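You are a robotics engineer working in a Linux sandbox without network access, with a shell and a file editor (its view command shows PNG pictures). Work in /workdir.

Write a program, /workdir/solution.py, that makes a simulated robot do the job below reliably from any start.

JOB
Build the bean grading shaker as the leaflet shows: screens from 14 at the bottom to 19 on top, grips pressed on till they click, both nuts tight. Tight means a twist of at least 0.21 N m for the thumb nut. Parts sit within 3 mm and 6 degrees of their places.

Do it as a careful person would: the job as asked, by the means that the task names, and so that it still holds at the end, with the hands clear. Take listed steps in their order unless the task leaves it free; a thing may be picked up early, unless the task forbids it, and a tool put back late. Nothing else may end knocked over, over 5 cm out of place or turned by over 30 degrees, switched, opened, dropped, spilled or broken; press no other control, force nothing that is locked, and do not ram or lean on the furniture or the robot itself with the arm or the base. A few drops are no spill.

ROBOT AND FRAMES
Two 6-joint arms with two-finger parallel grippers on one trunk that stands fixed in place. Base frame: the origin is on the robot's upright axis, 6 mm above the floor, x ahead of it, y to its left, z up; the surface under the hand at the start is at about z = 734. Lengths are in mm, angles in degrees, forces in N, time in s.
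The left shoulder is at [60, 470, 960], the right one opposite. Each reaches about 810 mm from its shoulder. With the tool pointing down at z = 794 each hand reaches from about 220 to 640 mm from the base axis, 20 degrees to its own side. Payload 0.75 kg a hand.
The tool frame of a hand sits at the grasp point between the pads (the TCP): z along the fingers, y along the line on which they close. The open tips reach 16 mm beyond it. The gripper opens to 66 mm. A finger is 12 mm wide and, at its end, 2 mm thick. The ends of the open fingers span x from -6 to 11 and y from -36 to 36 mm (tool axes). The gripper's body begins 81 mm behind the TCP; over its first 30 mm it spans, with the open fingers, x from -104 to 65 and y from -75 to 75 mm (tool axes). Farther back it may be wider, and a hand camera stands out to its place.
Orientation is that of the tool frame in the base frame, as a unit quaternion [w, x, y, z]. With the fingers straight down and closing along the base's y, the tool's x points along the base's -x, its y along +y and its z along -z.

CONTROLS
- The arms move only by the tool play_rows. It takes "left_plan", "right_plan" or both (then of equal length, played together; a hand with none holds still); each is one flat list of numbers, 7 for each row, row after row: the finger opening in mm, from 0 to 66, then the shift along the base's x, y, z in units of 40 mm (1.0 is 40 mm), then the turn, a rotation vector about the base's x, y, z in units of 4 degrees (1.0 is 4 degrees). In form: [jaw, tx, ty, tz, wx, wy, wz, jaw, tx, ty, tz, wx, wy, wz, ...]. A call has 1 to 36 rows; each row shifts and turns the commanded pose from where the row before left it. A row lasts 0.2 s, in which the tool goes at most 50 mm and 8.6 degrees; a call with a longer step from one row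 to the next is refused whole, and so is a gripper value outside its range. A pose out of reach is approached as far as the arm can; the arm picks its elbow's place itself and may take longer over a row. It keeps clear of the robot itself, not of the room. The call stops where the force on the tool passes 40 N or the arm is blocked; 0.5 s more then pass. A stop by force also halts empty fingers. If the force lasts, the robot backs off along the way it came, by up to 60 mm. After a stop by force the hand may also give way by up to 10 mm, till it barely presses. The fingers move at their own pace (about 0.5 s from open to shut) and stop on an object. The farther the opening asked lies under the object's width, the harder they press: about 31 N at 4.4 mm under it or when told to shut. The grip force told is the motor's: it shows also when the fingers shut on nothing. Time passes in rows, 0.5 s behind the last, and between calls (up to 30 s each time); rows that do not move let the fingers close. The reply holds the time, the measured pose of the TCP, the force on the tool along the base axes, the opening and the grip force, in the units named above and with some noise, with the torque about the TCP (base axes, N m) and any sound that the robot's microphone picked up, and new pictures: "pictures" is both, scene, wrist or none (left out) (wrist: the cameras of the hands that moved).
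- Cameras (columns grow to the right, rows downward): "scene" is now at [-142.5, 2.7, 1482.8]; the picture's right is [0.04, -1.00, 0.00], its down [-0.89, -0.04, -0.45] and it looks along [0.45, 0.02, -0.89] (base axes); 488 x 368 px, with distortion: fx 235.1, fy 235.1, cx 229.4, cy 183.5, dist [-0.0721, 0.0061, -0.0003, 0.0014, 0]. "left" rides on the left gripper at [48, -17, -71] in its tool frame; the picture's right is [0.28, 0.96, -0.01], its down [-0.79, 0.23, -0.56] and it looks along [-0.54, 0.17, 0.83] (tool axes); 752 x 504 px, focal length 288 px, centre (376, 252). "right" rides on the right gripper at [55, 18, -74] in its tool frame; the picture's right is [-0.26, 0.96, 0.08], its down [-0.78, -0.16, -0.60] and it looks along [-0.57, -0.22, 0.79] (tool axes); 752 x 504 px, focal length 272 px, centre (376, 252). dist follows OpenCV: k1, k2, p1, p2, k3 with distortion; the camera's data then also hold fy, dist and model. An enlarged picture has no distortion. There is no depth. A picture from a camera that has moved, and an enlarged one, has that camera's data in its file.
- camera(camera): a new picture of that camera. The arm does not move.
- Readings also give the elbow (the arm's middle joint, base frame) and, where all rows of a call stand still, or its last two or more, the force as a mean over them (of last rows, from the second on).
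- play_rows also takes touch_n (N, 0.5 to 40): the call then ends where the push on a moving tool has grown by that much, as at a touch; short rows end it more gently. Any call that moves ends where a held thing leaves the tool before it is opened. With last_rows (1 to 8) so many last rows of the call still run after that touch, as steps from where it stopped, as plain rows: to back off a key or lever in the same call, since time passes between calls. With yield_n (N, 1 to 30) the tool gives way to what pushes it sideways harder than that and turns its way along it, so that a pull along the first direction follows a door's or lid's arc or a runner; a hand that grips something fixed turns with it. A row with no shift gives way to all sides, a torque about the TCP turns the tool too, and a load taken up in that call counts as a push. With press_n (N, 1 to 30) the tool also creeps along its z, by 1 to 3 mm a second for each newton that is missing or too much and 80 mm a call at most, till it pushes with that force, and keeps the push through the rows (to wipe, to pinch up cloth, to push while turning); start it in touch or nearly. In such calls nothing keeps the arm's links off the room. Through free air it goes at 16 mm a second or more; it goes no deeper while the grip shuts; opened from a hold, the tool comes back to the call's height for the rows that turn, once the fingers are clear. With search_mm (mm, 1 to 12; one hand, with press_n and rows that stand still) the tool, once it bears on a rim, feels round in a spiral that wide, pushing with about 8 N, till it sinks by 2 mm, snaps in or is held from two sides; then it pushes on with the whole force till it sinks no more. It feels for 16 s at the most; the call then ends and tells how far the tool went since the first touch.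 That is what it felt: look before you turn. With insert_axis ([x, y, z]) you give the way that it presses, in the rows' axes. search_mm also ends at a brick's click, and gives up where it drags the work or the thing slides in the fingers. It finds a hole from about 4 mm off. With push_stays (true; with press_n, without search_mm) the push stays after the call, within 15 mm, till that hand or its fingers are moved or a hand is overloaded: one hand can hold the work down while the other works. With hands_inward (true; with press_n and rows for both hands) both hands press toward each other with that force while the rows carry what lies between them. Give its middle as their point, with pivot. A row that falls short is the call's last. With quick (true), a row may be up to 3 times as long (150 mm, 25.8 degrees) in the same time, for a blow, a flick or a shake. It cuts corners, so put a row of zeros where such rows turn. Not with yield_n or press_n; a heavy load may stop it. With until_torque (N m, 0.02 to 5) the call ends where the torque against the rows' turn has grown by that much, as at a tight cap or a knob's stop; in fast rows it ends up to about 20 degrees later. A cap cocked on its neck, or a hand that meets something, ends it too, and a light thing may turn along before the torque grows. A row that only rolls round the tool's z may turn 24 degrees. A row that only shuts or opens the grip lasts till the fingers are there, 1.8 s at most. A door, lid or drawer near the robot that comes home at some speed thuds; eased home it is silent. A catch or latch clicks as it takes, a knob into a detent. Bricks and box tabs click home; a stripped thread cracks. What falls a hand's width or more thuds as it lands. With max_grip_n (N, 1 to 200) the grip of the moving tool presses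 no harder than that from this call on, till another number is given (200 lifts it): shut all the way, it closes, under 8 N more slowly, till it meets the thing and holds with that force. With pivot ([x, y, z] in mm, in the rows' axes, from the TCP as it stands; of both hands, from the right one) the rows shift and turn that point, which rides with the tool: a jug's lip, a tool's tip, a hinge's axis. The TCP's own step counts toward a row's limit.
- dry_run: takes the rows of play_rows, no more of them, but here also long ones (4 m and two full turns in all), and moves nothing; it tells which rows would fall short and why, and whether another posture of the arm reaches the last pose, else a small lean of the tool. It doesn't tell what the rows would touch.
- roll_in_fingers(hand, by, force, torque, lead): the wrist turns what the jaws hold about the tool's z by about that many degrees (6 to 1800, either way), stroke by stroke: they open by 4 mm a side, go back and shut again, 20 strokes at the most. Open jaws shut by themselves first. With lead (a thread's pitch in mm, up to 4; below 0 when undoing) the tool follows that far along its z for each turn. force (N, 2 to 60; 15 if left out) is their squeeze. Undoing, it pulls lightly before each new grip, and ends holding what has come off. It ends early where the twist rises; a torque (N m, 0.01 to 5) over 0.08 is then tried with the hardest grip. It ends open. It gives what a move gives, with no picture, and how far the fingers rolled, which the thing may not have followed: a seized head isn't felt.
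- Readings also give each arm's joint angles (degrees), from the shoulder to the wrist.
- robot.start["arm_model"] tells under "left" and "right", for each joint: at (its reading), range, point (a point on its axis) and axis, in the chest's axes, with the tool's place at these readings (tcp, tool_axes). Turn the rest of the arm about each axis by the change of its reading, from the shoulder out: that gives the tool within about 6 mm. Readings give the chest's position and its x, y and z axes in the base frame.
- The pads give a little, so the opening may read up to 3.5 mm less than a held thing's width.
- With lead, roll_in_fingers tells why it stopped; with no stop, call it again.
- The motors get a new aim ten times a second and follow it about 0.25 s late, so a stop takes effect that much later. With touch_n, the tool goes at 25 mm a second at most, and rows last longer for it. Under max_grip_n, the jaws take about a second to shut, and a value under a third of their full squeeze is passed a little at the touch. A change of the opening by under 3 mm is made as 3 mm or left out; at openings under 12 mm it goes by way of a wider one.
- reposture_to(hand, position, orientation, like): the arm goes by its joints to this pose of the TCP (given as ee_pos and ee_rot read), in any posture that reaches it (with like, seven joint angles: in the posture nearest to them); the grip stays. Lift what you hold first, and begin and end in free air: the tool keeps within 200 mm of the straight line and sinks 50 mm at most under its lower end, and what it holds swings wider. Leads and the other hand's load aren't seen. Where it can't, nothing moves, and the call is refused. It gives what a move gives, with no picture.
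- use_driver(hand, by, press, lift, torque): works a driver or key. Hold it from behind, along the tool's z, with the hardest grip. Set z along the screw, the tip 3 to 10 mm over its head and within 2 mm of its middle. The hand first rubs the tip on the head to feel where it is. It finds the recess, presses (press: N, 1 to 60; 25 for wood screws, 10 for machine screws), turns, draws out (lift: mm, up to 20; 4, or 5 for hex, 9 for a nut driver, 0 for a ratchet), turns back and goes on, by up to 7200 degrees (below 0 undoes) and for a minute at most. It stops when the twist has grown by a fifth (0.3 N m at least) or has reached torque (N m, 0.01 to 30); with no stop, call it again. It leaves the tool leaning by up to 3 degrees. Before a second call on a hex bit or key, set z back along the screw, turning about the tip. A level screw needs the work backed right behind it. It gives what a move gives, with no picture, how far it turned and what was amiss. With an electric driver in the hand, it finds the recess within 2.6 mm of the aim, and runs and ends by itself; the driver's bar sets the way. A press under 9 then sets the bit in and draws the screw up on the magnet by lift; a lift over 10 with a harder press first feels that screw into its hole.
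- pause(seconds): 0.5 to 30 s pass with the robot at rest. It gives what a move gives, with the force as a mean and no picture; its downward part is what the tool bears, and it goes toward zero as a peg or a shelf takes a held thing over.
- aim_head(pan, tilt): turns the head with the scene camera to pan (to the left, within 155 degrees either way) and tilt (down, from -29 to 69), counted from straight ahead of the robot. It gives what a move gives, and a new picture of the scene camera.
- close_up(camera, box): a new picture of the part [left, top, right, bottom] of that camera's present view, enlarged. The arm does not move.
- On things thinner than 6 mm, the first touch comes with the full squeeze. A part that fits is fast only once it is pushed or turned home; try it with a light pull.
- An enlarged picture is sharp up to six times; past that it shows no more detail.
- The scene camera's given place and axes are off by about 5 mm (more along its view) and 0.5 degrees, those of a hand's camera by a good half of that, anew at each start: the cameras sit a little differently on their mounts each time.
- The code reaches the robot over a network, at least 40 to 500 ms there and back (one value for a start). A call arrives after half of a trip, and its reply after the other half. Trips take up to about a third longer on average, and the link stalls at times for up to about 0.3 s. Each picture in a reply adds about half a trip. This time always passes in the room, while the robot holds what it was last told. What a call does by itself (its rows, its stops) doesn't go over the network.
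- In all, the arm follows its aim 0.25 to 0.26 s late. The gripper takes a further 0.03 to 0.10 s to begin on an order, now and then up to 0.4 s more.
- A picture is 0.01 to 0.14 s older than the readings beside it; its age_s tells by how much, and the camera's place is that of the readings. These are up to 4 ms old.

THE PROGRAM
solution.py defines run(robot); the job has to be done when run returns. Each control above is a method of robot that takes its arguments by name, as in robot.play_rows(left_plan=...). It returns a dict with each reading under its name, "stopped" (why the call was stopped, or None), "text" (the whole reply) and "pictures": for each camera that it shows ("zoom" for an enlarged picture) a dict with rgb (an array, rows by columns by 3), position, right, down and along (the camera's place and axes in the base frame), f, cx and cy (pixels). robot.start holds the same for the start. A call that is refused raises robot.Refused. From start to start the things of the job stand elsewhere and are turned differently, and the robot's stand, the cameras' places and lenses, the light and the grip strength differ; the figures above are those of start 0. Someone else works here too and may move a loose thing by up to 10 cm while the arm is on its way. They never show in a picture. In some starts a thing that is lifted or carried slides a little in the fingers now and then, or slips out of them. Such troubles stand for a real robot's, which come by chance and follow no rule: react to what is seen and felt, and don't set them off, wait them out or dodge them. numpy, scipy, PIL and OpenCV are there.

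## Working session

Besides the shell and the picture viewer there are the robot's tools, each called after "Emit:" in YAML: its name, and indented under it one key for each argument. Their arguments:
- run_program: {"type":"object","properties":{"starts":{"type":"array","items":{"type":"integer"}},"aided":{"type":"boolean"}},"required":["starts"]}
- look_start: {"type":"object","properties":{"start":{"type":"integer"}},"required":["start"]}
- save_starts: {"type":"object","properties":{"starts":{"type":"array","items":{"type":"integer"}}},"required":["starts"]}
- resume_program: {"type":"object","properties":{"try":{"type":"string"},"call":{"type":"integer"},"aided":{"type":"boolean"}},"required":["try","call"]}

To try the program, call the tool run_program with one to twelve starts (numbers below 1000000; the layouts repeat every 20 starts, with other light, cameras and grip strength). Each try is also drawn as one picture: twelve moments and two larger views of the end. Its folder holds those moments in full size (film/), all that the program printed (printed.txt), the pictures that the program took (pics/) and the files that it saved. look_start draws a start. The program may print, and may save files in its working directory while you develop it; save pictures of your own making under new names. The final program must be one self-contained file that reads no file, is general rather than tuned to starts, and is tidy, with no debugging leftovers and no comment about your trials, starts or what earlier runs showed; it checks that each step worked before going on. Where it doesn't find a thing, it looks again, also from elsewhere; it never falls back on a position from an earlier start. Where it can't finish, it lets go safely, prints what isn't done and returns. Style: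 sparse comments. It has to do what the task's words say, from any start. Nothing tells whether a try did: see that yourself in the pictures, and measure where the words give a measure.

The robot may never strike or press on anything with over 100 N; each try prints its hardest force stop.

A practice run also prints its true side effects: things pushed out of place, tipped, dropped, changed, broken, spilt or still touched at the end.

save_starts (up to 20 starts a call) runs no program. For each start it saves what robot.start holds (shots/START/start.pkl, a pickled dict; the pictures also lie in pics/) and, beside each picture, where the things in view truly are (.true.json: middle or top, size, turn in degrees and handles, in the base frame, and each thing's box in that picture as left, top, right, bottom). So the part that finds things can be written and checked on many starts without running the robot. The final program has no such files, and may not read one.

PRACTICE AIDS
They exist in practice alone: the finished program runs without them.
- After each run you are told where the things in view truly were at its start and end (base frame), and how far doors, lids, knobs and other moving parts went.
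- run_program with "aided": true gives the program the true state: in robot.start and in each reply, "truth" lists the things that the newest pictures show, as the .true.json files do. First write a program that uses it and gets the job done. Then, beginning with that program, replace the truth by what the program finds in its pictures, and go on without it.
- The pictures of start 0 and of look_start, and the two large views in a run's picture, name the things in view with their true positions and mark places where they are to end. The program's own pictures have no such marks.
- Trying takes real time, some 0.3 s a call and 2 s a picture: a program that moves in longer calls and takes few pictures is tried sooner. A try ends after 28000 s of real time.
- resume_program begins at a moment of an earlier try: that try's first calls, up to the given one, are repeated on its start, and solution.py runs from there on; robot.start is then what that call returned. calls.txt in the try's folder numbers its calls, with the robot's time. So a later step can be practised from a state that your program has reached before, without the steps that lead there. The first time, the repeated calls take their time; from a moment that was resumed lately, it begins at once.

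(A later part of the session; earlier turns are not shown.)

Emit:
run_program:
  starts: [0]
  aided: true

```text
start 0: the program ran to its end; ended at 5 s after 17 calls; force stops 0; side effects: none; picture: runs/002_start0/film.png
truly, at the start (base frame, mm): catch pan middle [294.0, -318.0, 752.0], turned -164.0 degrees; blue grading screen middle [619.0, 103.0, 752.0], turned -118.0 degrees; red grading screen middle [392.0, -402.0, 752.0], turned -101.0 degrees; yellow grading screen middle [597.0, -71.0, 752.0], turned -127.0 degrees; green grading screen middle [574.0, -216.0, 752.0], turned -89.0 degrees; black grading screen middle [487.0, 224.0, 752.0], turned -119.0 degrees; white grading screen middle [543.0, -340.0, 752.0], turned -98.0 degrees; shaker lid middle [402.0, 89.0, 750.0], turned -110.0 degrees; clamp bar middle [362.0, -72.0, 749.0], turned -104.0 degrees; rubber buffer middle [490.0, 97.0, 742.0], turned -22.0 degrees; rubber buffer middle [604.0, -433.0, 742.0], turned 111.0 degrees; thumb nut middle [609.0, 256.0, 742.0], turned -86.0 degrees; shaker grip middle [392.0, 248.0, 749.0], turned -11.0 degrees; thumb nut middle [556.0, -497.0, 742.0], turned -180.0 degrees; shaker grip middle [409.0, -496.0, 749.0], turned -127.0 degrees; shaker base middle [453.0, -108.0, 878.0], turned -100.0 degrees
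truly, at the end (base frame, mm): catch pan middle [294.0, -318.0, 752.0], turned -164.0 degrees; blue grading screen middle [619.0, 103.0, 752.0], turned -118.0 degrees; red grading screen middle [392.0, -402.0, 752.0], turned -101.0 degrees; yellow grading screen middle [597.0, -71.0, 752.0], turned -127.0 degrees; green grading screen middle [574.0, -216.0, 752.0], turned -89.0 degrees; black grading screen middle [487.0, 224.0, 752.0], turned -119.0 degrees; white grading screen middle [543.0, -340.0, 752.0], turned -98.0 degrees; shaker lid middle [402.0, 89.0, 750.0], turned -110.0 degrees; clamp bar middle [362.0, -72.0, 749.0], turned -104.0 degrees; rubber buffer middle [490.0, 97.0, 742.0], turned -22.0 degrees; rubber buffer middle [604.0, -433.0, 742.0], turned 111.0 degrees; thumb nut middle [609.0, 256.0, 742.0], turned -86.0 degrees; shaker grip middle [392.0, 248.0, 749.0], turned -11.0 degrees; thumb nut middle [556.0, -497.0, 742.0], turned -180.0 degrees; shaker grip middle [409.0, -496.0, 749.0], turned -127.0 degrees; sweeper brush middle [412.0, 391.0, 755.0], turned -133.0 degrees
0, 'cx': 211.3, 'cy': -80.6, 'age_s': 0.024, 'rgb': (372, 488, 3)}
12.16 times; it has an f, cx and cy of its own {'position': array([-123.9,  -11.5, 1506.5]), 'right': array([-0.1372, -0.9905,  0.    ]), 'down': array([-0.7003,  0.097 , -0.7072]), 'along': array([ 0.7005, -0.097 , -0.707 ]), 'f': 2859.3, 'cx': 432.4, 'cy': -198.8, 'age_s': 0.037, 'rgb': (372, 488, 3)}
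6.07 times; it has an f, cx and cy of its own {'position': array([-123.9,  -11.5, 1506.5]), 'right': array([-0.1372, -0.9905,  0.    ]), 'down': array([-0.7003,  0.097 , -0.7072]), 'along': array([ 0.7005, -0.097 , -0.707 ]), 'f': 1427.9, 'cx': 215.9, 'cy': 293.2, 'age_s': 0.03, 'rgb': (372, 488, 3)}
11.59 times; it has an f, cx and cy of its own {'position': array([-123.9,  -11.5, 1506.5]), 'right': array([-0.1372, -0.9905,  0.    ]), 'down': array([-0.7003,  0.097 , -0.7072]), 'along': array([ 0.7005, -0.097 , -0.707 ]), 'f': 2724.7, 'cx': 1299.7, 'cy': -445.4, 'age_s': 0.044, 'rgb': (372, 488, 3)}
6.04 times; it has an f, cx and cy of its own {'position': array([-123.9,  -11.5, 1506.5]), 'right': array([-0.1372, -0.9905,  0.    ]), 'down': array([-0.7003,  0.097 , -0.7072]), 'along': array([ 0.7005, -0.097 , -0.707 ]), 'f': 1419.1, 'cx': 258.8, 'cy': -115.6, 'age_s': 0.047, 'rgb': (372, 488, 3)}
9.04 times; it has an f, cx and cy of its own {'position': array([-123.9,  -11.5, 1506.5]), 'right': array([-0.1372, -0.9905,  0.    ]), 'down': array([-0.7003,  0.097 , -0.7072]), 'along': array([ 0.7005, -0.097 , -0.707 ]), 'f': 2124.8, 'cx': 663.4, 'cy': -229.3, 'age_s': 0.027, 'rgb': (372, 488, 3)}
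8.81 times; it has an f, cx and cy of its own {'position': array([-123.9,  -11.5, 1506.5]), 'right': array([-0.1372, -0.9905,  0.    ]), 'down': array([-0.7003,  0.097 , -0.7072]), 'along': array([ 0.7005, -0.097 , -0.707 ]), 'f': 2071.6, 'cx': -464.5, 'cy': 163.4, 'age_s': 0.04, 'rgb': (372, 488, 3)}
8.94 times; it has an f, cx and cy of its own {'position': array([-123.9,  -11.5, 1506.5]), 'right': array([-0.1372, -0.9905,  0.    ]), 'down': array([-0.7003,  0.097 , -0.7072]), 'along': array([ 0.7005, -0.097 , -0.707 ]), 'f': 2101.6, 'cx': -364.1, 'cy': -335.1, 'age_s': 0.02, 'rgb': (372, 488, 3)}
8.92 times; it has an f, cx and cy of its own {'position': array([-123.9,  -11.5, 1506.5]), 'right': array([-0.1372, -0.9905,  0.    ]), 'down': array([-0.7003,  0.097 , -0.7072]), 'along': array([ 0.7005, -0.097 , -0.707 ]), 'f': 2097.8, 'cx': -470.4, 'cy': -117.5, 'age_s': 0.023, 'rgb': (372, 488, 3)}
```

```bash
cd /workdir; ls runs/002_start0 runs/002_start0/pics; head -c 3000 runs/002_start0/printed.txt; cat runs/002_start0/calls.txt | cut -c1-200; cat > mont.py <<'EOF'
import sys,cv2,numpy as np
def mont(files,out,cols=3,scale=1.0,label=True):
    ims=[cv2.imread(f) if isinstance(f,str) else f for f in files]
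    ims=[cv2.resize(i,None,fx=scale,fy=scale,interpolation=cv2.INTER_CUBIC if scale>1 else cv2.INTER_AREA) for i in ims]
    h=max(i.shape[0] for i in ims); w=max(i.shape[1] for i in ims)
    rows=(len(ims)+cols-1)//cols
    M=np.zeros((rows*h,cols*w,3),np.uint8)
    for k,i in enumerate(ims):
        if label and isinstance(files[k],str): cv2.putText(i,files[k].split('/')[-1][:-4],(3,14),0,0.5,(0,255,255),1)
        M[k//cols*h:k//cols*h+i.shape[0],k%cols*w:k%cols*w+i.shape[1]]=i
    cv2.imwrite(out,M)
if __name__=='__main__':
    mont(sys.argv[4:],sys.argv[1],int(sys.argv[2]),float(sys.argv[3]))
EOF
F=($(ls runs/002_start0/pics/*zoom*.png)); python3 mont.py /tmp/a.png 3 1.3 ${F[@]:0:6}; python3 mont.py /tmp/b.png 3 1.1 ${F[@]:6}
```

```text
runs/002_start0:
calls.txt
film
film.png
pics
printed.txt
solution.py

runs/002_start0/pics:
000_left.json
000_left.png
000_right.json
000_right.png
000_scene.json
000_scene.png
002_scene.json
002_scene.png
003_zoom.json
003_zoom.png
004_zoom.json
004_zoom.png
005_zoom.json
005_zoom.png
006_zoom.json
006_zoom.png
007_zoom.json
007_zoom.png
008_zoom.json
008_zoom.png
009_zoom.json
009_zoom.png
010_zoom.json
010_zoom.png
011_zoom.json
011_zoom.png
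012_zoom.json
012_zoom.png
013_zoom.json
013_zoom.png
014_zoom.json
014_zoom.png
015_zoom.json
015_zoom.png
016_zoom.json
016_zoom.png
017_zoom.json
017_zoom.png
time: 3.0
left_ee_pos: [332.3, 478.6, 1079.9]
left_ee_rot: [-0.015, 0.001, 1.0, -0.004]
left_ft_force: [2.4, -0.2, -6.9]
left_moment: [0.0, -0.35, 0.04]
left_gripper_width: 66.1
left_finger_force: 0.0
left_joint angles: [-2.1, -15.2, 0.0, 102.5, 0.5, 94.5, -2.3]
left_elbow: [39.1, 469.1, 1264.7]
right_ee_pos: [334.1, -518.7, 1080.3]
right_ee_rot: [-0.007, -0.002, 1.0, 0.003]
right_ft_force: [8.7, -0.8, 2.7]
right_moment: [0.02, -0.34, 0.0]
right_gripper_width: 66.1
right_finger_force: 0.0
right_joint angles: [-10.2, -14.6, 0.0, 101.8, 0.1, 93.8, -10.4]
right_elbow: [41.9, -467.1, 1265.0]
left joints allow a turn about the tool's z of: [170.0, -170.0]
right joints allow a turn about the tool's z of: [180.0, -160.0]
chest position: [-0.0, -0.1, 960.1]
chest axes: [[1.0, 0.0, 0.0], [0.0, 1.0, 0.0], [0.0, 0.0, 1.0]]
head pan, tilt: [2.4, 63.2]
time: 4.2
left_ee_pos: [331.9, 479.5, 1080.2]
left_ee_rot: [-0.015, 0.001, 1.0, -0.005]
left_ft_force: [2.6, -0.3, -6.2]
left_moment: [0.03, -0.35, 0.03]
left_gripper_width: 66.1
left_finger_force: 0.0
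left_joint angles: [-2.4, -15.2, 0.0, 102.5, 0.5, 94.5, -2.5]
left_elbow: [39.1, 469.1, 1264.7]
right_ee_pos: [333.6, -519.7, 1080.9]
right_ee_rot: [-0.007, -0.001, 1.0, 0.003]
right_ft_force: [8.7, -1.5, 3.3]
right_moment: [-0.01, -0.35, 0.01]
right_gripper_width: 66.1
right_finger_force: 0.1
right_joint angles: [-10.4, -14.7, 0.0, 101.8, 0.1, 93.8, -10.5]
right_elbow: [41.9, -467.1, 1265.0]
chest position: [-0.0, -0.1, 960.1]
chest axes: [[1.0, 0.0, 0.0], [0.0, 1.0, 0.0], [0.0, 0.0, 1.0]]
head pan, tilt: [-7.9, 45.0]
dict_keys(['stopped', 'text', 'time', 'left_ee_pos', 'left_ee_rot', 'left_ft_force', 'left_moment', 'left_gripper_width', 'left_finger_force', 'left_joint angles', 'left_elbow', 'right_ee_pos', 'right_ee_rot', 'right_ft_force', 'right_moment', 'right_gripper_width', 'right_finger_force', 'right_joint angles', 'right_elbow', 'chest position', 'chest axes', 'head pan, tilt', 'truth', 'pictures'])
{'name': 'catch pan', 'centre': [294.0, -318.0, 752.0], 'size': [99.0, 99.0, 36.0], 'yaw': -164.0, 'tilt': 0, 'foot_top_z': [734.0, 770.0]}
{'name': 'blue grading screen', 'centre': [619.0, 103.0, 752.0], 'size': [99.0, 99.0, 36.0], 'yaw': -118.0, 'tilt': 0, 'foot_top_z': [734.0, 770.0]}
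{'name': 'red grading screen', 'centre': [392.0, -402.0, 752.0], 'size': [99.0, 99.0, 36.0], 'yaw': -101.0, 'tilt': 0, 'foot_top_z': [734.0, 770.0]}
{'name': 'yellow grading screen', 'centre': [597.0, -71.0, 752.0], 'size': [99.0, 99.0, 36.0], 'yaw': -127.0, 'tilt': 0, 'foot_top_z': [734.0, 770.0]}
{'name': 'green grading screen', 'centre': [574.0, -216.0, 752.0], 'size': [99.0, 99.0, 36.0], 'yaw': -89.0, 'tilt': 0, 'foot_top_z': [734.0, 770.0]}
{'name': 'black grading screen', 'centre': [487.0, 224.0, 752.0], 'size': [99.0, 99.0, 36.0], 'yaw': -119.0, 'tilt': 0, 'foot_top_z': [734.0, 770.0]}
{'name': 'white grading screen', 'centre': [543.0, -340.0, 752.0], 'size': [99.0, 99.0, 36.0], 'yaw': -98.0, 'tilt': 0, 'foot_top_z': 1 3.0 s play_rows
2 4.2 s aim_head
3 4.3 s close_up
4 4.4 s close_up
5 4.5 s close_up
6 4.5 s close_up
7 4.6 s close_up
8 4.7 s close_up
9 4.8 s close_up
10 4.8 s close_up
11 4.9 s close_up
12 5.0 s close_up
13 5.0 s close_up
14 5.1 s close_up
15 5.2 s close_up
16 5.3 s close_up
17 5.3 s close_up
```

View /tmp/a.png

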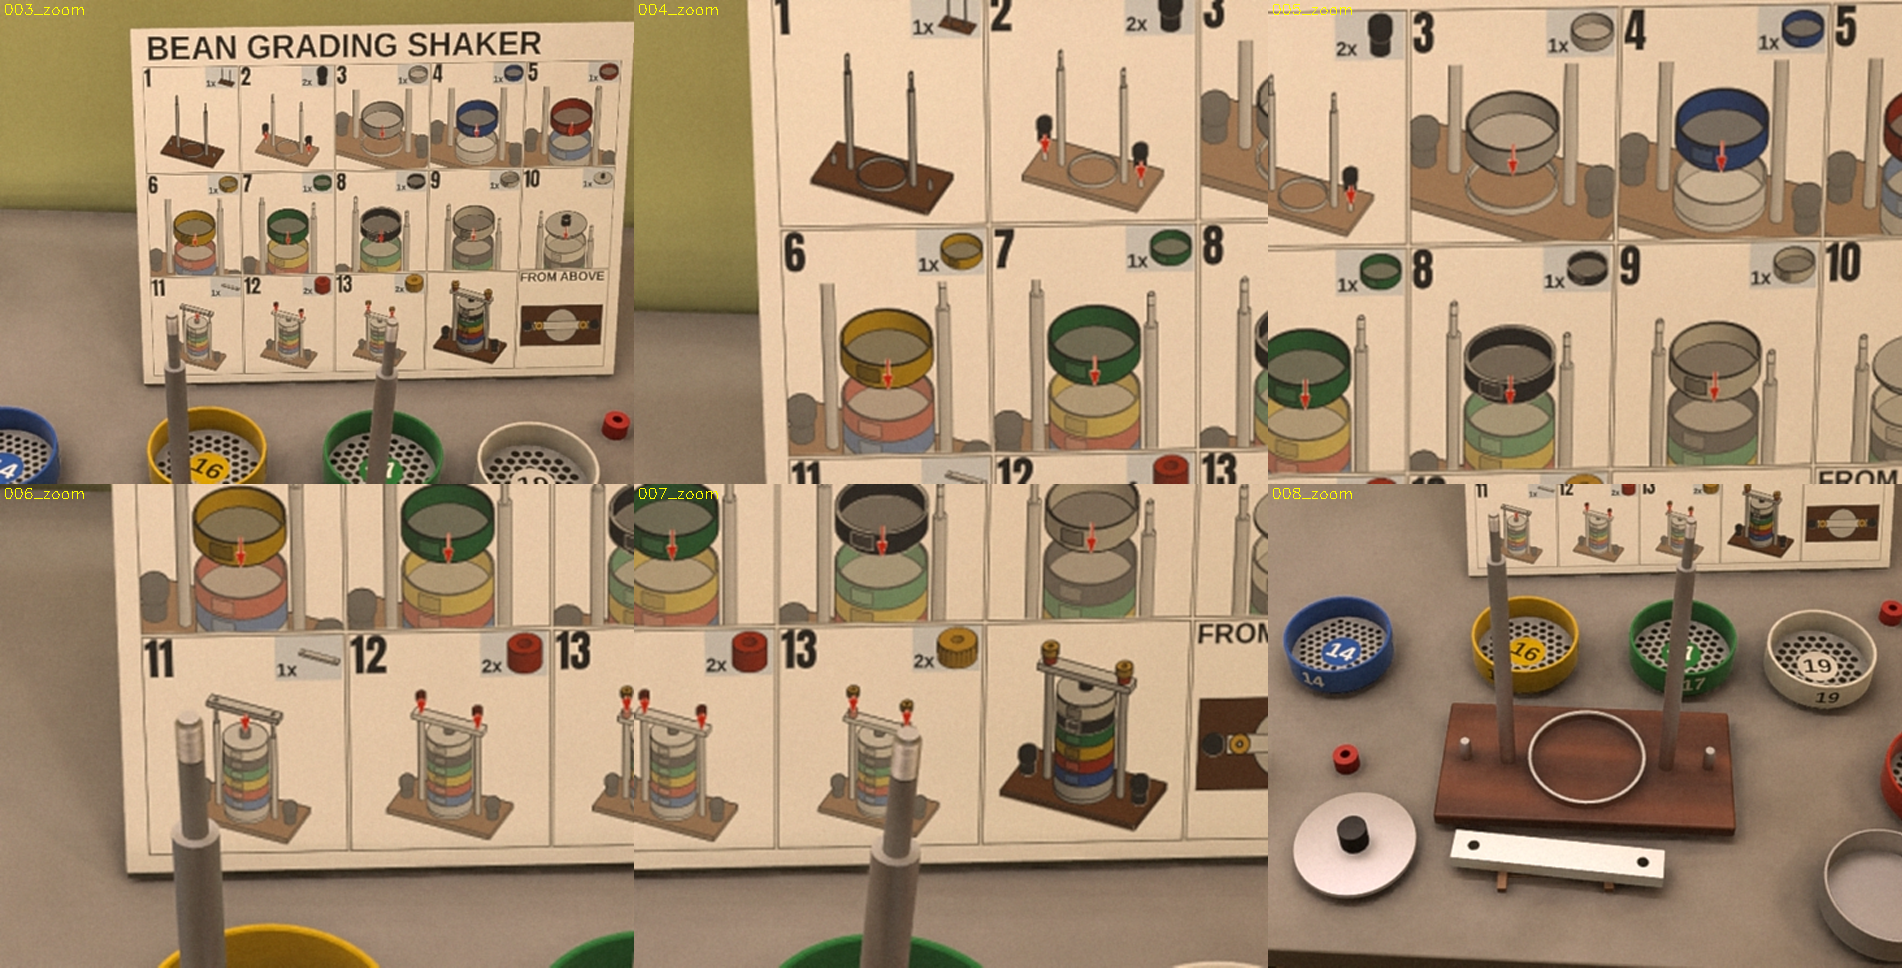

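View /tmp/b.png

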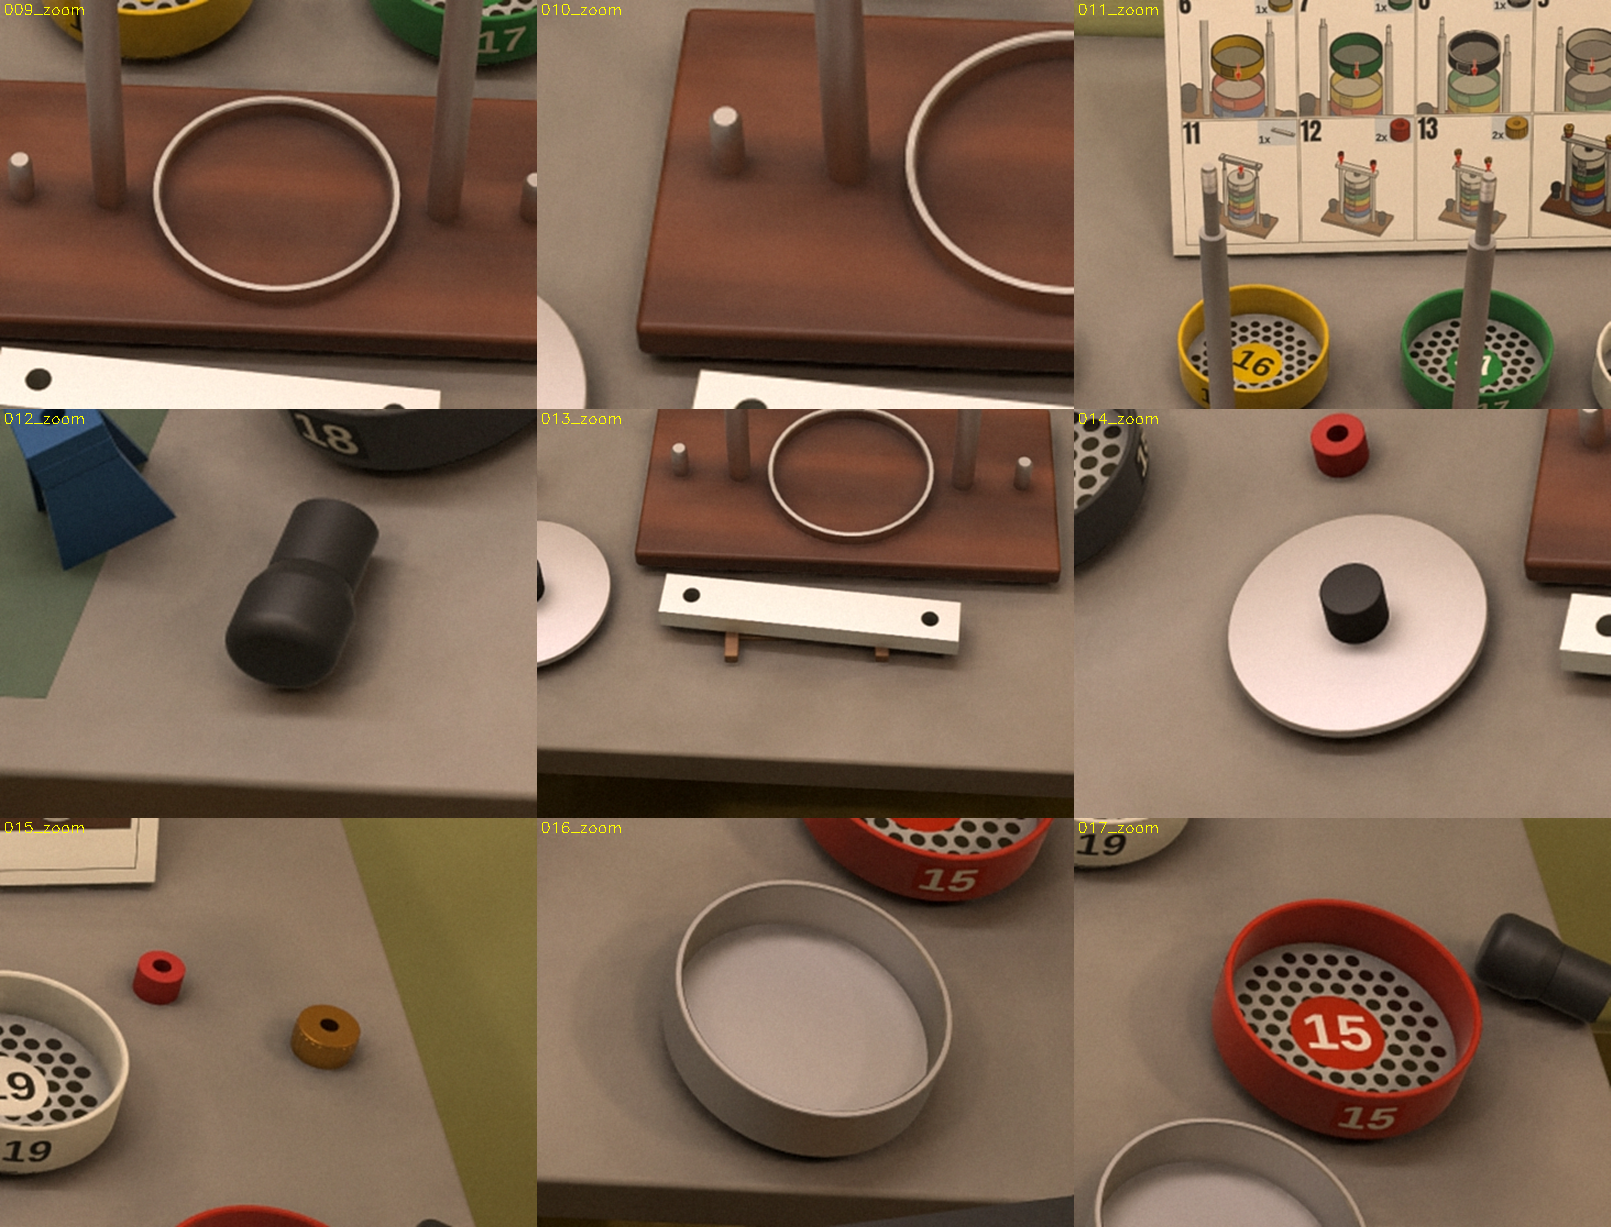

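```bash
cd /workdir && cat > solution.py <<'EOF'
import numpy as np, cv2, pickle, os, time
from scipy.spatial.transform import Rotation as Rot
def run(robot):
    s=robot.start
    def show(tag,r,h='right'):
        q=r[h+'_ee_rot']; R=Rot.from_quat([*q[1:],q[0]])*Rot.from_quat([0,1,0,0]).inv()
        print(tag,r['time'],r[h+'_ee_pos'],np.round(R.as_rotvec(degrees=True),1),r[h+'_ft_force'],r[h+'_joint angles'],r['stopped'])
    lp=np.array(s['left_ee_pos']); rp=np.array(s['right_ee_pos'])
    n=10
    dl=(np.array([330,300,1080])-lp)/n/40; dr=(np.array([400,-200,1100])-rp)/n/40
    t0=time.time()
    r=robot.play_rows(left_plan=[66,*dl,0,0,0]*n,right_plan=[66,*dr,0,0,0]*n); show('go',r)
    r=robot.aim_head(pan=-8,tilt=45); show('head',r)
    p=r['pictures']['scene']
    for k in range(3):
        r=robot.pause(seconds=1); show('pause',r)
    for k in range(3):
        r=robot.play_rows(right_plan=[66,0,0,0,0,0,0]); show('zero',r)
    for ax in range(3):
        for sg in (1,-1):
            for k in range(7):
                d=np.zeros(3); d[ax]=sg/40
                r=robot.play_rows(right_plan=[66,*d,0,0,0]); show('step%d %d'%(ax,sg),r)
    print('real',time.time()-t0)
    def proj(X):
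        d=np.array(X)-p['position']; z=d@p['along']
        return np.array([p['cx']+p['f']*d@p['right']/z,p['cy']+p['f']*d@p['down']/z])
    def shot(r):
        c=proj(np.array(r['right_ee_pos'])+[0,0,90]); w=55
        robot.close_up(camera='scene',box=[int(c[0]-w*1.33),int(c[1]-w),int(c[0]+w*1.33),int(c[1]+w)])
    print(robot.dry_run(right_plan=[66,5,0,0,0,0,0]*3))
    # left hand looks at the right one from the side
    R=Rot.from_euler('z',-90,degrees=True)*Rot.from_euler('y',-45,degrees=True)*Rot.from_quat([0,1,0,0])
    q=R.as_quat()
    r=robot.reposture_to(hand='left',position=[400,150,1170],orientation=[q[3],*q[:3]]); show('rep',r,'left'); print(r['text'])
    for k in range(4):
        shot(r); robot.camera(camera='left')
        r=robot.play_rows(right_plan=[[66,20,0,0][k],0,0,0,0,0,-45/4/3]*3,pictures='wrist'); show('roll',r)
    print('real',time.time()-t0)
EOF
```

```text
(no output)
```

Emit:
run_program:
  starts: [0]
  aided: true

```text
start 0: the program ran to its end; ended at 50 s after 64 calls; force stops 0; side effects: none; picture: runs/003_start0/film.png
truly, at the start (base frame, mm): catch pan middle [294.0, -318.0, 752.0], turned -164.0 degrees; blue grading screen middle [619.0, 103.0, 752.0], turned -118.0 degrees; red grading screen middle [392.0, -402.0, 752.0], turned -101.0 degrees; yellow grading screen middle [597.0, -71.0, 752.0], turned -127.0 degrees; green grading screen middle [574.0, -216.0, 752.0], turned -89.0 degrees; black grading screen middle [487.0, 224.0, 752.0], turned -119.0 degrees; white grading screen middle [543.0, -340.0, 752.0], turned -98.0 degrees; shaker lid middle [402.0, 89.0, 750.0], turned -110.0 degrees; clamp bar middle [362.0, -72.0, 749.0], turned -104.0 degrees; rubber buffer middle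 [490.0, 97.0, 742.0], turned -22.0 degrees; rubber buffer middle [604.0, -433.0, 742.0], turned 111.0 degrees; thumb nut middle [609.0, 256.0, 742.0], turned -86.0 degrees; shaker grip middle [392.0, 248.0, 749.0], turned -11.0 degrees; thumb nut middle [556.0, -497.0, 742.0], turned -180.0 degrees; shaker grip middle [409.0, -496.0, 749.0], turned -127.0 degrees; shaker base middle [453.0, -108.0, 878.0], turned -100.0 degrees
truly, at the end (base frame, mm): catch pan middle [294.0, -318.0, 752.0], turned -164.0 degrees; blue grading screen middle [619.0, 103.0, 752.0], turned -118.0 degrees; red grading screen middle [392.0, -402.0, 752.0], turned -101.0 degrees; yellow grading screen middle [597.0, -71.0, 752.0], turned -127.0 degrees; green grading screen middle [574.0, -216.0, 752.0], turned -89.0 degrees; black grading screen middle [487.0, 224.0, 752.0], turned -119.0 degrees; white grading screen middle [543.0, -340.0, 752.0], turned -98.0 degrees; shaker lid middle [402.0, 89.0, 750.0], turned -110.0 degrees; clamp bar middle [362.0, -72.0, 749.0], turned -104.0 degrees; rubber buffer middle [490.0, 97.0, 742.0], turned -22.0 degrees; rubber buffer middle [604.0, -433.0, 742.0], turned 111.0 degrees; thumb nut middle [609.0, 256.0, 742.0], turned -86.0 degrees; shaker grip middle [392.0, 248.0, 749.0], turned -11.0 degrees; thumb nut middle [556.0, -497.0, 742.0], turned -180.0 degrees; shaker grip middle [409.0, -496.0, 749.0], turned -127.0 degrees; shaker base middle [453.0, -108.0, 878.0], turned -100.0 degrees
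amp bar', 'centre': [362.0, -72.0, 749.0], 'size': [169.0, 26.0, 14.0], 'yaw': -104.0, 'tilt': 0, 'foot_top_z': [742.0, 756.0]}, {'name': 'rubber buffer', 'centre': [490.0, 97.0, 742.0], 'size': [22.0, 22.0, 16.0], 'yaw': -22.0, 'tilt': 0, 'foot_top_z': [734.0, 750.0]}, {'name': 'rubber buffer', 'centre': [604.0, -433.0, 742.0], 'size': [22.0, 22.0, 16.0], 'yaw': 111.0, 'tilt': 0, 'foot_top_z': [734.0, 750.0]}, {'name': 'thumb nut', 'centre': [609.0, 256.0, 742.0], 'size': [28.0, 28.0, 16.0], 'yaw': -86.0, 'tilt': 0, 'foot_top_z': [734.0, 750.0]}, {'name': 'shaker grip', 'centre': [392.0, 248.0, 749.0], 'size': [32.0, 32.0, 50.0], 'yaw': -11.0, 'tilt': 84, 'foot_top_z': [731.0, 767.0]}, {'name': 'thumb nut', 'centre': [556.0, -497.0, 742.0], 'size': [28.0, 28.0, 16.0], 'yaw': -180.0, 'tilt': 0, 'foot_top_z': [734.0, 750.0]}, {'name': 'shaker grip', 'centre': [409.0, -496.0, 749.0], 'size': [32.0, 32.0, 50.0], 'yaw': -127.0, 'tilt': 84, 'foot_top_z': [731.0, 767.0]}, {'name': 'stirring paddle', 'centre': [439.0, 317.0, 759.0], 'size': [34.0, 28.0, 50.0], 'yaw': -63.0, 'tilt': 0, 'foot_top_z': [734.0, 784.0]}], 'pictures': {}}
rep 44.9 [398.8, 150.9, 1163.0] [-35.  -33.9 -84.9] [-6.4, 3.4, -2.7] [27.9, 6.0, 0.0, 73.6, 39.0, 79.6, -61.9] None
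time: 44.9
left_ee_pos: [398.8, 150.9, 1163.0]
left_ee_rot: [0.261, 0.654, 0.657, -0.27]
left_ft_force: [-6.4, 3.4, -2.7]
left_moment: [0.23, 0.18, -0.19]
left_gripper_width: 66.1
left_finger_force: 0.2
left_joint angles: [27.9, 6.0, 0.0, 73.6, 39.0, 79.6, -61.9]
left_elbow: [140.1, 428.0, 1252.0]
right_ee_pos: [402.0, -197.3, 1095.6]
right_ee_rot: [-0.01, -0.001, 1.0, -0.009]
right_ft_force: [11.7, 9.8, 9.1]
right_moment: [-0.15, 0.29, -0.03]
right_gripper_width: 66.1
right_finger_force: 0.0
right_joint angles: [38.6, 18.3, 0.0, 58.4, -0.1, 104.9, 38.5]
right_elbow: [178.1, -375.7, 1226.2]
chest position: [-0.0, -0.1, 960.1]
chest axes: [[1.0, 0.0, 0.0], [0.0, 1.0, 0.0], [0.0, 0.0, 1.0]]
head pan, tilt: [-7.9, 45.0]
roll 46.2 [402.4, -197.5, 1094.7] [ -1.4   0.5 -44. ] [2.2, 2.4, -0.3] [38.6, 18.3, 0.0, 58.5, -0.3, 104.7, 82.6] None
roll 47.5 [401.7, -198.5, 1095.1] [ -2.2  -0.1 -89.2] [-6.4, -5.5, -8.6] [38.6, 18.3, 0.0, 58.5, -0.4, 105.1, 127.8] None
roll 48.9 [401.1, -198.8, 1096.0] [  -2.3   -1.2 -134.2] [-8.9, -7.5, -10.1] [38.6, 18.3, 0.0, 58.3, -0.3, 105.4, 172.7] None
roll 49.9 [400.9, -199.0, 1096.4] [  -2.5   -0.9 -136.8] [-1.2, -0.8, -2.1] [38.5, 18.3, 0.0, 58.2, 0.0, 105.5, 175.3] None
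real 35.2597541809082
```

```bash
cd /workdir && head -52 runs/003_start0/printed.txt | cut -c1-400; ls runs/003_start0/pics/*.png | tr '\n' ' '; python3 mont.py /tmp/a.png 2 1.5 runs/003_start0/pics/*zoom*.png;  python3 mont.py /tmp/b.png 2 1 $(ls runs/003_start0/pics/*left*.png | tail -4)
```

```text
go 2.8 [399.7, -201.0, 1101.3] [-0.5  0.5  0.2] [-13.0, -10.7, -10.6] [38.4, 16.9, 0.0, 59.4, -0.1, 104.4, 38.2] None
head 4.0 [399.6, -201.0, 1101.3] [-0.5  0.5  0.2] [-13.4, -11.8, -10.4] [38.4, 16.9, 0.0, 59.4, -0.1, 104.4, 38.2] None
pause 5.6 [399.6, -201.0, 1101.3] [-0.5  0.5  0.2] [-12.7, -10.7, -10.8] [38.4, 16.9, 0.0, 59.4, -0.1, 104.4, 38.2] None
pause 7.1 [399.6, -201.0, 1101.3] [-0.5  0.5  0.2] [-12.2, -10.5, -11.9] [38.4, 16.9, 0.0, 59.4, -0.1, 104.4, 38.2] None
pause 8.7 [399.6, -201.0, 1101.3] [-0.5  0.5  0.2] [-12.3, -11.0, -11.0] [38.4, 16.9, 0.0, 59.4, -0.1, 104.4, 38.2] None
zero 9.4 [399.6, -201.0, 1101.3] [-0.5  0.5  0.2] [-12.6, -10.3, -10.6] [38.4, 16.9, 0.0, 59.4, -0.1, 104.4, 38.2] None
zero 10.2 [399.6, -201.0, 1101.3] [-0.5  0.5  0.2] [-12.7, -10.9, -10.3] [38.4, 16.9, 0.0, 59.4, -0.1, 104.4, 38.2] None
zero 11.0 [399.6, -201.0, 1101.3] [-0.5  0.5  0.2] [-13.0, -11.2, -10.4] [38.4, 16.9, 0.0, 59.4, -0.1, 104.4, 38.2] None
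step0 1 11.7 [400.1, -200.5, 1101.5] [-0.3  0.5  0.2] [-13.4, -11.4, -11.0] [38.4, 17.0, 0.0, 59.1, -0.1, 104.5, 38.2] None
step0 1 12.5 [400.7, -200.2, 1101.6] [-0.3  0.5  0.2] [-13.6, -11.8, -11.5] [38.4, 17.2, 0.0, 58.8, -0.1, 104.6, 38.2] None
step0 1 13.2 [401.5, -199.8, 1101.5] [-0.5  0.5  0.1] [-12.8, -10.0, -10.7] [38.4, 17.4, 0.0, 58.6, -0.1, 104.6, 38.2] None
step0 1 14.0 [402.3, -199.4, 1101.7] [-0.5  0.5  0.1] [-13.5, -10.5, -11.6] [38.4, 17.6, 0.0, 58.2, -0.1, 104.8, 38.2] None
step0 1 14.8 [403.4, -199.0, 1101.3] [-0.5  0.5  0.1] [-15.2, -10.8, -11.1] [38.3, 17.9, 0.0, 57.9, -0.1, 104.9, 38.2] None
step0 1 15.5 [403.7, -198.7, 1101.1] [-0.5  0.3  0. ] [-14.5, -9.9, -11.1] [38.3, 18.0, 0.0, 57.7, -0.1, 104.9, 38.2] None
step0 1 16.3 [406.0, -198.9, 1101.6] [-0.5  0.3  0. ] [-14.2, -11.8, -11.7] [38.1, 18.4, 0.0, 57.1, -0.1, 105.2, 38.0] None
step0 -1 17.0 [406.0, -199.0, 1101.6] [-0.5  0.3  0. ] [-3.8, -3.3, -1.7] [38.1, 18.4, 0.0, 57.1, -0.1, 105.1, 38.0] None
step0 -1 17.8 [406.0, -199.0, 1101.6] [-0.5  0.3  0. ] [1.6, 1.5, 3.6] [38.1, 18.4, 0.0, 57.1, -0.1, 105.1, 38.0] None
step0 -1 18.6 [406.0, -199.0, 1101.6] [-0.5  0.3  0. ] [1.9, 0.3, 3.6] [38.1, 18.4, 0.0, 57.1, -0.1, 105.1, 38.0] None
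step0 -1 19.3 [405.4, -199.1, 1100.3] [-0.6  0.6  0.1] [8.9, 6.3, 8.5] [38.1, 18.3, 0.0, 57.4, -0.1, 105.1, 38.0] None
step0 -1 20.1 [405.0, -199.0, 1099.8] [-0.6  0.6  0.1] [9.9, 6.0, 8.8] [38.2, 18.3, 0.0, 57.5, -0.1, 105.1, 38.0] None
step0 -1 20.8 [403.5, -198.7, 1097.0] [-0.9  0.9  0.1] [11.7, 8.8, 8.5] [38.3, 18.3, 0.0, 58.1, -0.1, 105.0, 38.1] None
step0 -1 21.6 [403.4, -198.7, 1096.8] [-0.9  1.   0.1] [10.9, 8.7, 8.7] [38.4, 18.3, 0.0, 58.1, -0.1, 104.9, 38.1] None
step1 1 22.3 [403.1, -198.3, 1096.8] [-0.9  1.   0.1] [9.9, 8.3, 8.2] [38.4, 18.3, 0.0, 58.1, -0.1, 104.9, 38.2] None
step1 1 23.1 [402.3, -197.2, 1096.9] [-0.9  1.   0.2] [5.0, 3.7, 3.1] [38.6, 18.3, 0.0, 58.1, -0.1, 104.9, 38.4] None
step1 1 23.9 [402.0, -196.8, 1096.9] [-0.9  1.   0.2] [-0.5, 0.0, -1.5] [38.7, 18.3, 0.0, 58.1, -0.1, 105.0, 38.4] None
step1 1 24.6 [401.7, -196.4, 1096.8] [-0.9  1.   0.2] [-1.4, -1.5, -1.9] [38.7, 18.3, 0.0, 58.1, -0.1, 105.0, 38.5] None
step1 1 25.4 [401.0, -195.4, 1097.0] [-0.9  1.   0.2] [-5.7, -5.4, -6.3] [38.9, 18.3, 0.0, 58.1, -0.1, 105.0, 38.6] None
step1 1 26.1 [400.8, -194.9, 1097.5] [-0.9  0.9  0.2] [-10.6, -8.2, -9.8] [39.0, 18.3, 0.0, 58.0, -0.1, 105.0, 38.7] None
step1 1 26.9 [400.0, -193.2, 1098.4] [-0.8  0.8  0.2] [-10.6, -8.3, -10.3] [39.2, 18.3, 0.0, 57.8, -0.1, 105.0, 38.9] None
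step1 -1 27.6 [400.0, -193.1, 1098.5] [-0.7  0.7  0.1] [-5.1, -3.3, -4.0] [39.2, 18.3, 0.0, 57.8, -0.1, 105.0, 38.9] None
step1 -1 28.4 [400.0, -193.1, 1098.5] [-0.7  0.7  0.1] [0.3, -0.2, 0.1] [39.2, 18.3, 0.0, 57.8, -0.1, 105.0, 38.9] None
step1 -1 29.1 [400.2, -193.4, 1098.5] [-0.7  0.7  0.1] [0.8, 1.8, 1.7] [39.2, 18.3, 0.0, 57.8, -0.1, 105.0, 38.9] None
step1 -1 29.9 [401.1, -194.5, 1098.2] [-0.7  0.7  0.1] [7.6, 6.9, 6.8] [39.0, 18.3, 0.0, 57.8, -0.1, 105.0, 38.8] None
step1 -1 30.7 [401.1, -194.5, 1098.2] [-0.7  0.7  0.1] [7.1, 6.7, 5.8] [39.0, 18.3, 0.0, 57.8, -0.1, 105.0, 38.8] None
step1 -1 31.4 [401.7, -195.7, 1097.5] [-0.8  0.9  0.1] [10.4, 9.3, 8.4] [38.8, 18.3, 0.0, 58.0, -0.1, 104.9, 38.6] None
step1 -1 32.2 [401.5, -196.8, 1095.4] [-1.   1.1  0.1] [12.0, 9.9, 9.1] [38.7, 18.3, 0.0, 58.4, -0.1, 104.8, 38.5] None
step2 1 32.9 [401.5, -196.8, 1095.4] [-1.   1.1  0.1] [5.7, 5.0, 3.3] [38.7, 18.3, 0.0, 58.4, -0.1, 104.8, 38.5] None
step2 1 33.7 [401.5, -196.8, 1095.4] [-1.   1.1  0.1] [1.0, 0.4, -3.2] [38.7, 18.3, 0.0, 58.4, -0.1, 104.8, 38.5] None
step2 1 34.5 [401.1, -197.1, 1095.4] [-1.1  1.1  0.1] [-5.4, -3.7, -7.3] [38.7, 18.3, 0.0, 58.4, -0.1, 105.0, 38.5] None
step2 1 35.2 [401.0, -197.3, 1097.9] [-1.   1.1  0.1] [-8.7, -5.2, -10.5] [38.7, 18.3, 0.0, 57.9, -0.1, 105.3, 38.5] None
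step2 1 36.1 [400.9, -197.7, 1098.8] [-1.1  1.3  0.1] [-7.8, -5.2, -10.7] [38.7, 18.3, 0.0, 57.7, -0.1, 105.6, 38.5] None
step2 1 36.8 [400.7, -197.5, 1100.7] [-1.   1.   0.1] [-8.9, -6.0, -10.5] [38.7, 18.4, 0.0, 57.3, -0.1, 105.9, 38.5] None
step2 1 37.6 [400.8, -197.7, 1102.2] [-1.   1.   0.1] [-8.6, -6.3, -10.3] [38.7, 18.4, 0.0, 57.0, -0.1, 106.1, 38.5] None
step2 -1 38.3 [400.8, -197.7, 1102.2] [-1.   1.   0.1] [-5.4, -3.4, -6.2] [38.7, 18.4, 0.0, 57.0, -0.1, 106.1, 38.5] None
step2 -1 39.1 [400.8, -197.8, 1102.2] [-1.   1.   0.1] [0.1, 1.5, 0.4] [38.7, 18.3, 0.0, 57.0, -0.1, 106.1, 38.5] None
step2 -1 39.8 [401.0, -197.6, 1102.2] [-0.9  1.   0.1] [6.5, 6.0, 6.4] [38.7, 18.3, 0.0, 57.0, -0.1, 106.0, 38.5] None
step2 -1 40.6 [401.6, -197.2, 1102.2] [-0.8  0.8  0.1] [9.0, 8.1, 8.6] [38.7, 18.3, 0.0, 57.0, -0.1, 105.8, 38.5] None
step2 -1 41.4 [401.6, -197.5, 1099.5] [-0.9  1.   0.1] [11.4, 8.9, 9.0] [38.7, 18.3, 0.0, 57.5, -0.1, 105.5, 38.5] None
step2 -1 42.1 [401.7, -197.1, 1096.8] [-1.   1.1  0.1] [11.0, 10.2, 9.1] [38.7, 18.3, 0.0, 58.1, -0.1, 105.0, 38.5] None
step2 -1 42.9 [401.9, -197.2, 1095.6] [-1.   1.1  0.1] [11.9, 10.8, 9.3] [38.6, 18.3, 0.0, 58.3, -0.1, 104.9, 38.5] None
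real 23.762314081192017
{'stopped': None, 'text': 'right hand would fall short: row 1, 2, 3 (row 1: joint 5 at its end (1 is at the shoulder); short by 121.0 mm and 0.0 degrees; no clear posture reaches the last pose from here)', 'right hand would fall short': 'row 1, 2, 3 (row 1: joint 5 at its end (1 is at the shoulder); short by 121.0 mm and 0.0 degrees; no clear posture reaches the last pose from here)', 'truth': [{'
runs/003_start0/pics/000_left.png runs/003_start0/pics/000_right.png runs/003_start0/pics/000_scene.png runs/003_start0/pics/002_scene.png runs/003_start0/pics/060_zoom.png runs/003_start0/pics/061_left.png runs/003_start0/pics/062_right.png runs/003_start0/pics/063_zoom.png runs/003_start0/pics/064_left.png runs/003_start0/pics/065_right.png runs/003_start0/pics/067_zoom.png runs/003_start0/pics/068_left.png runs/003_start0/pics/069_right.png runs/003_start0/pics/070_zoom.png runs/003_start0/pics/071_left.png runs/003_start0/pics/072_right.png 
```

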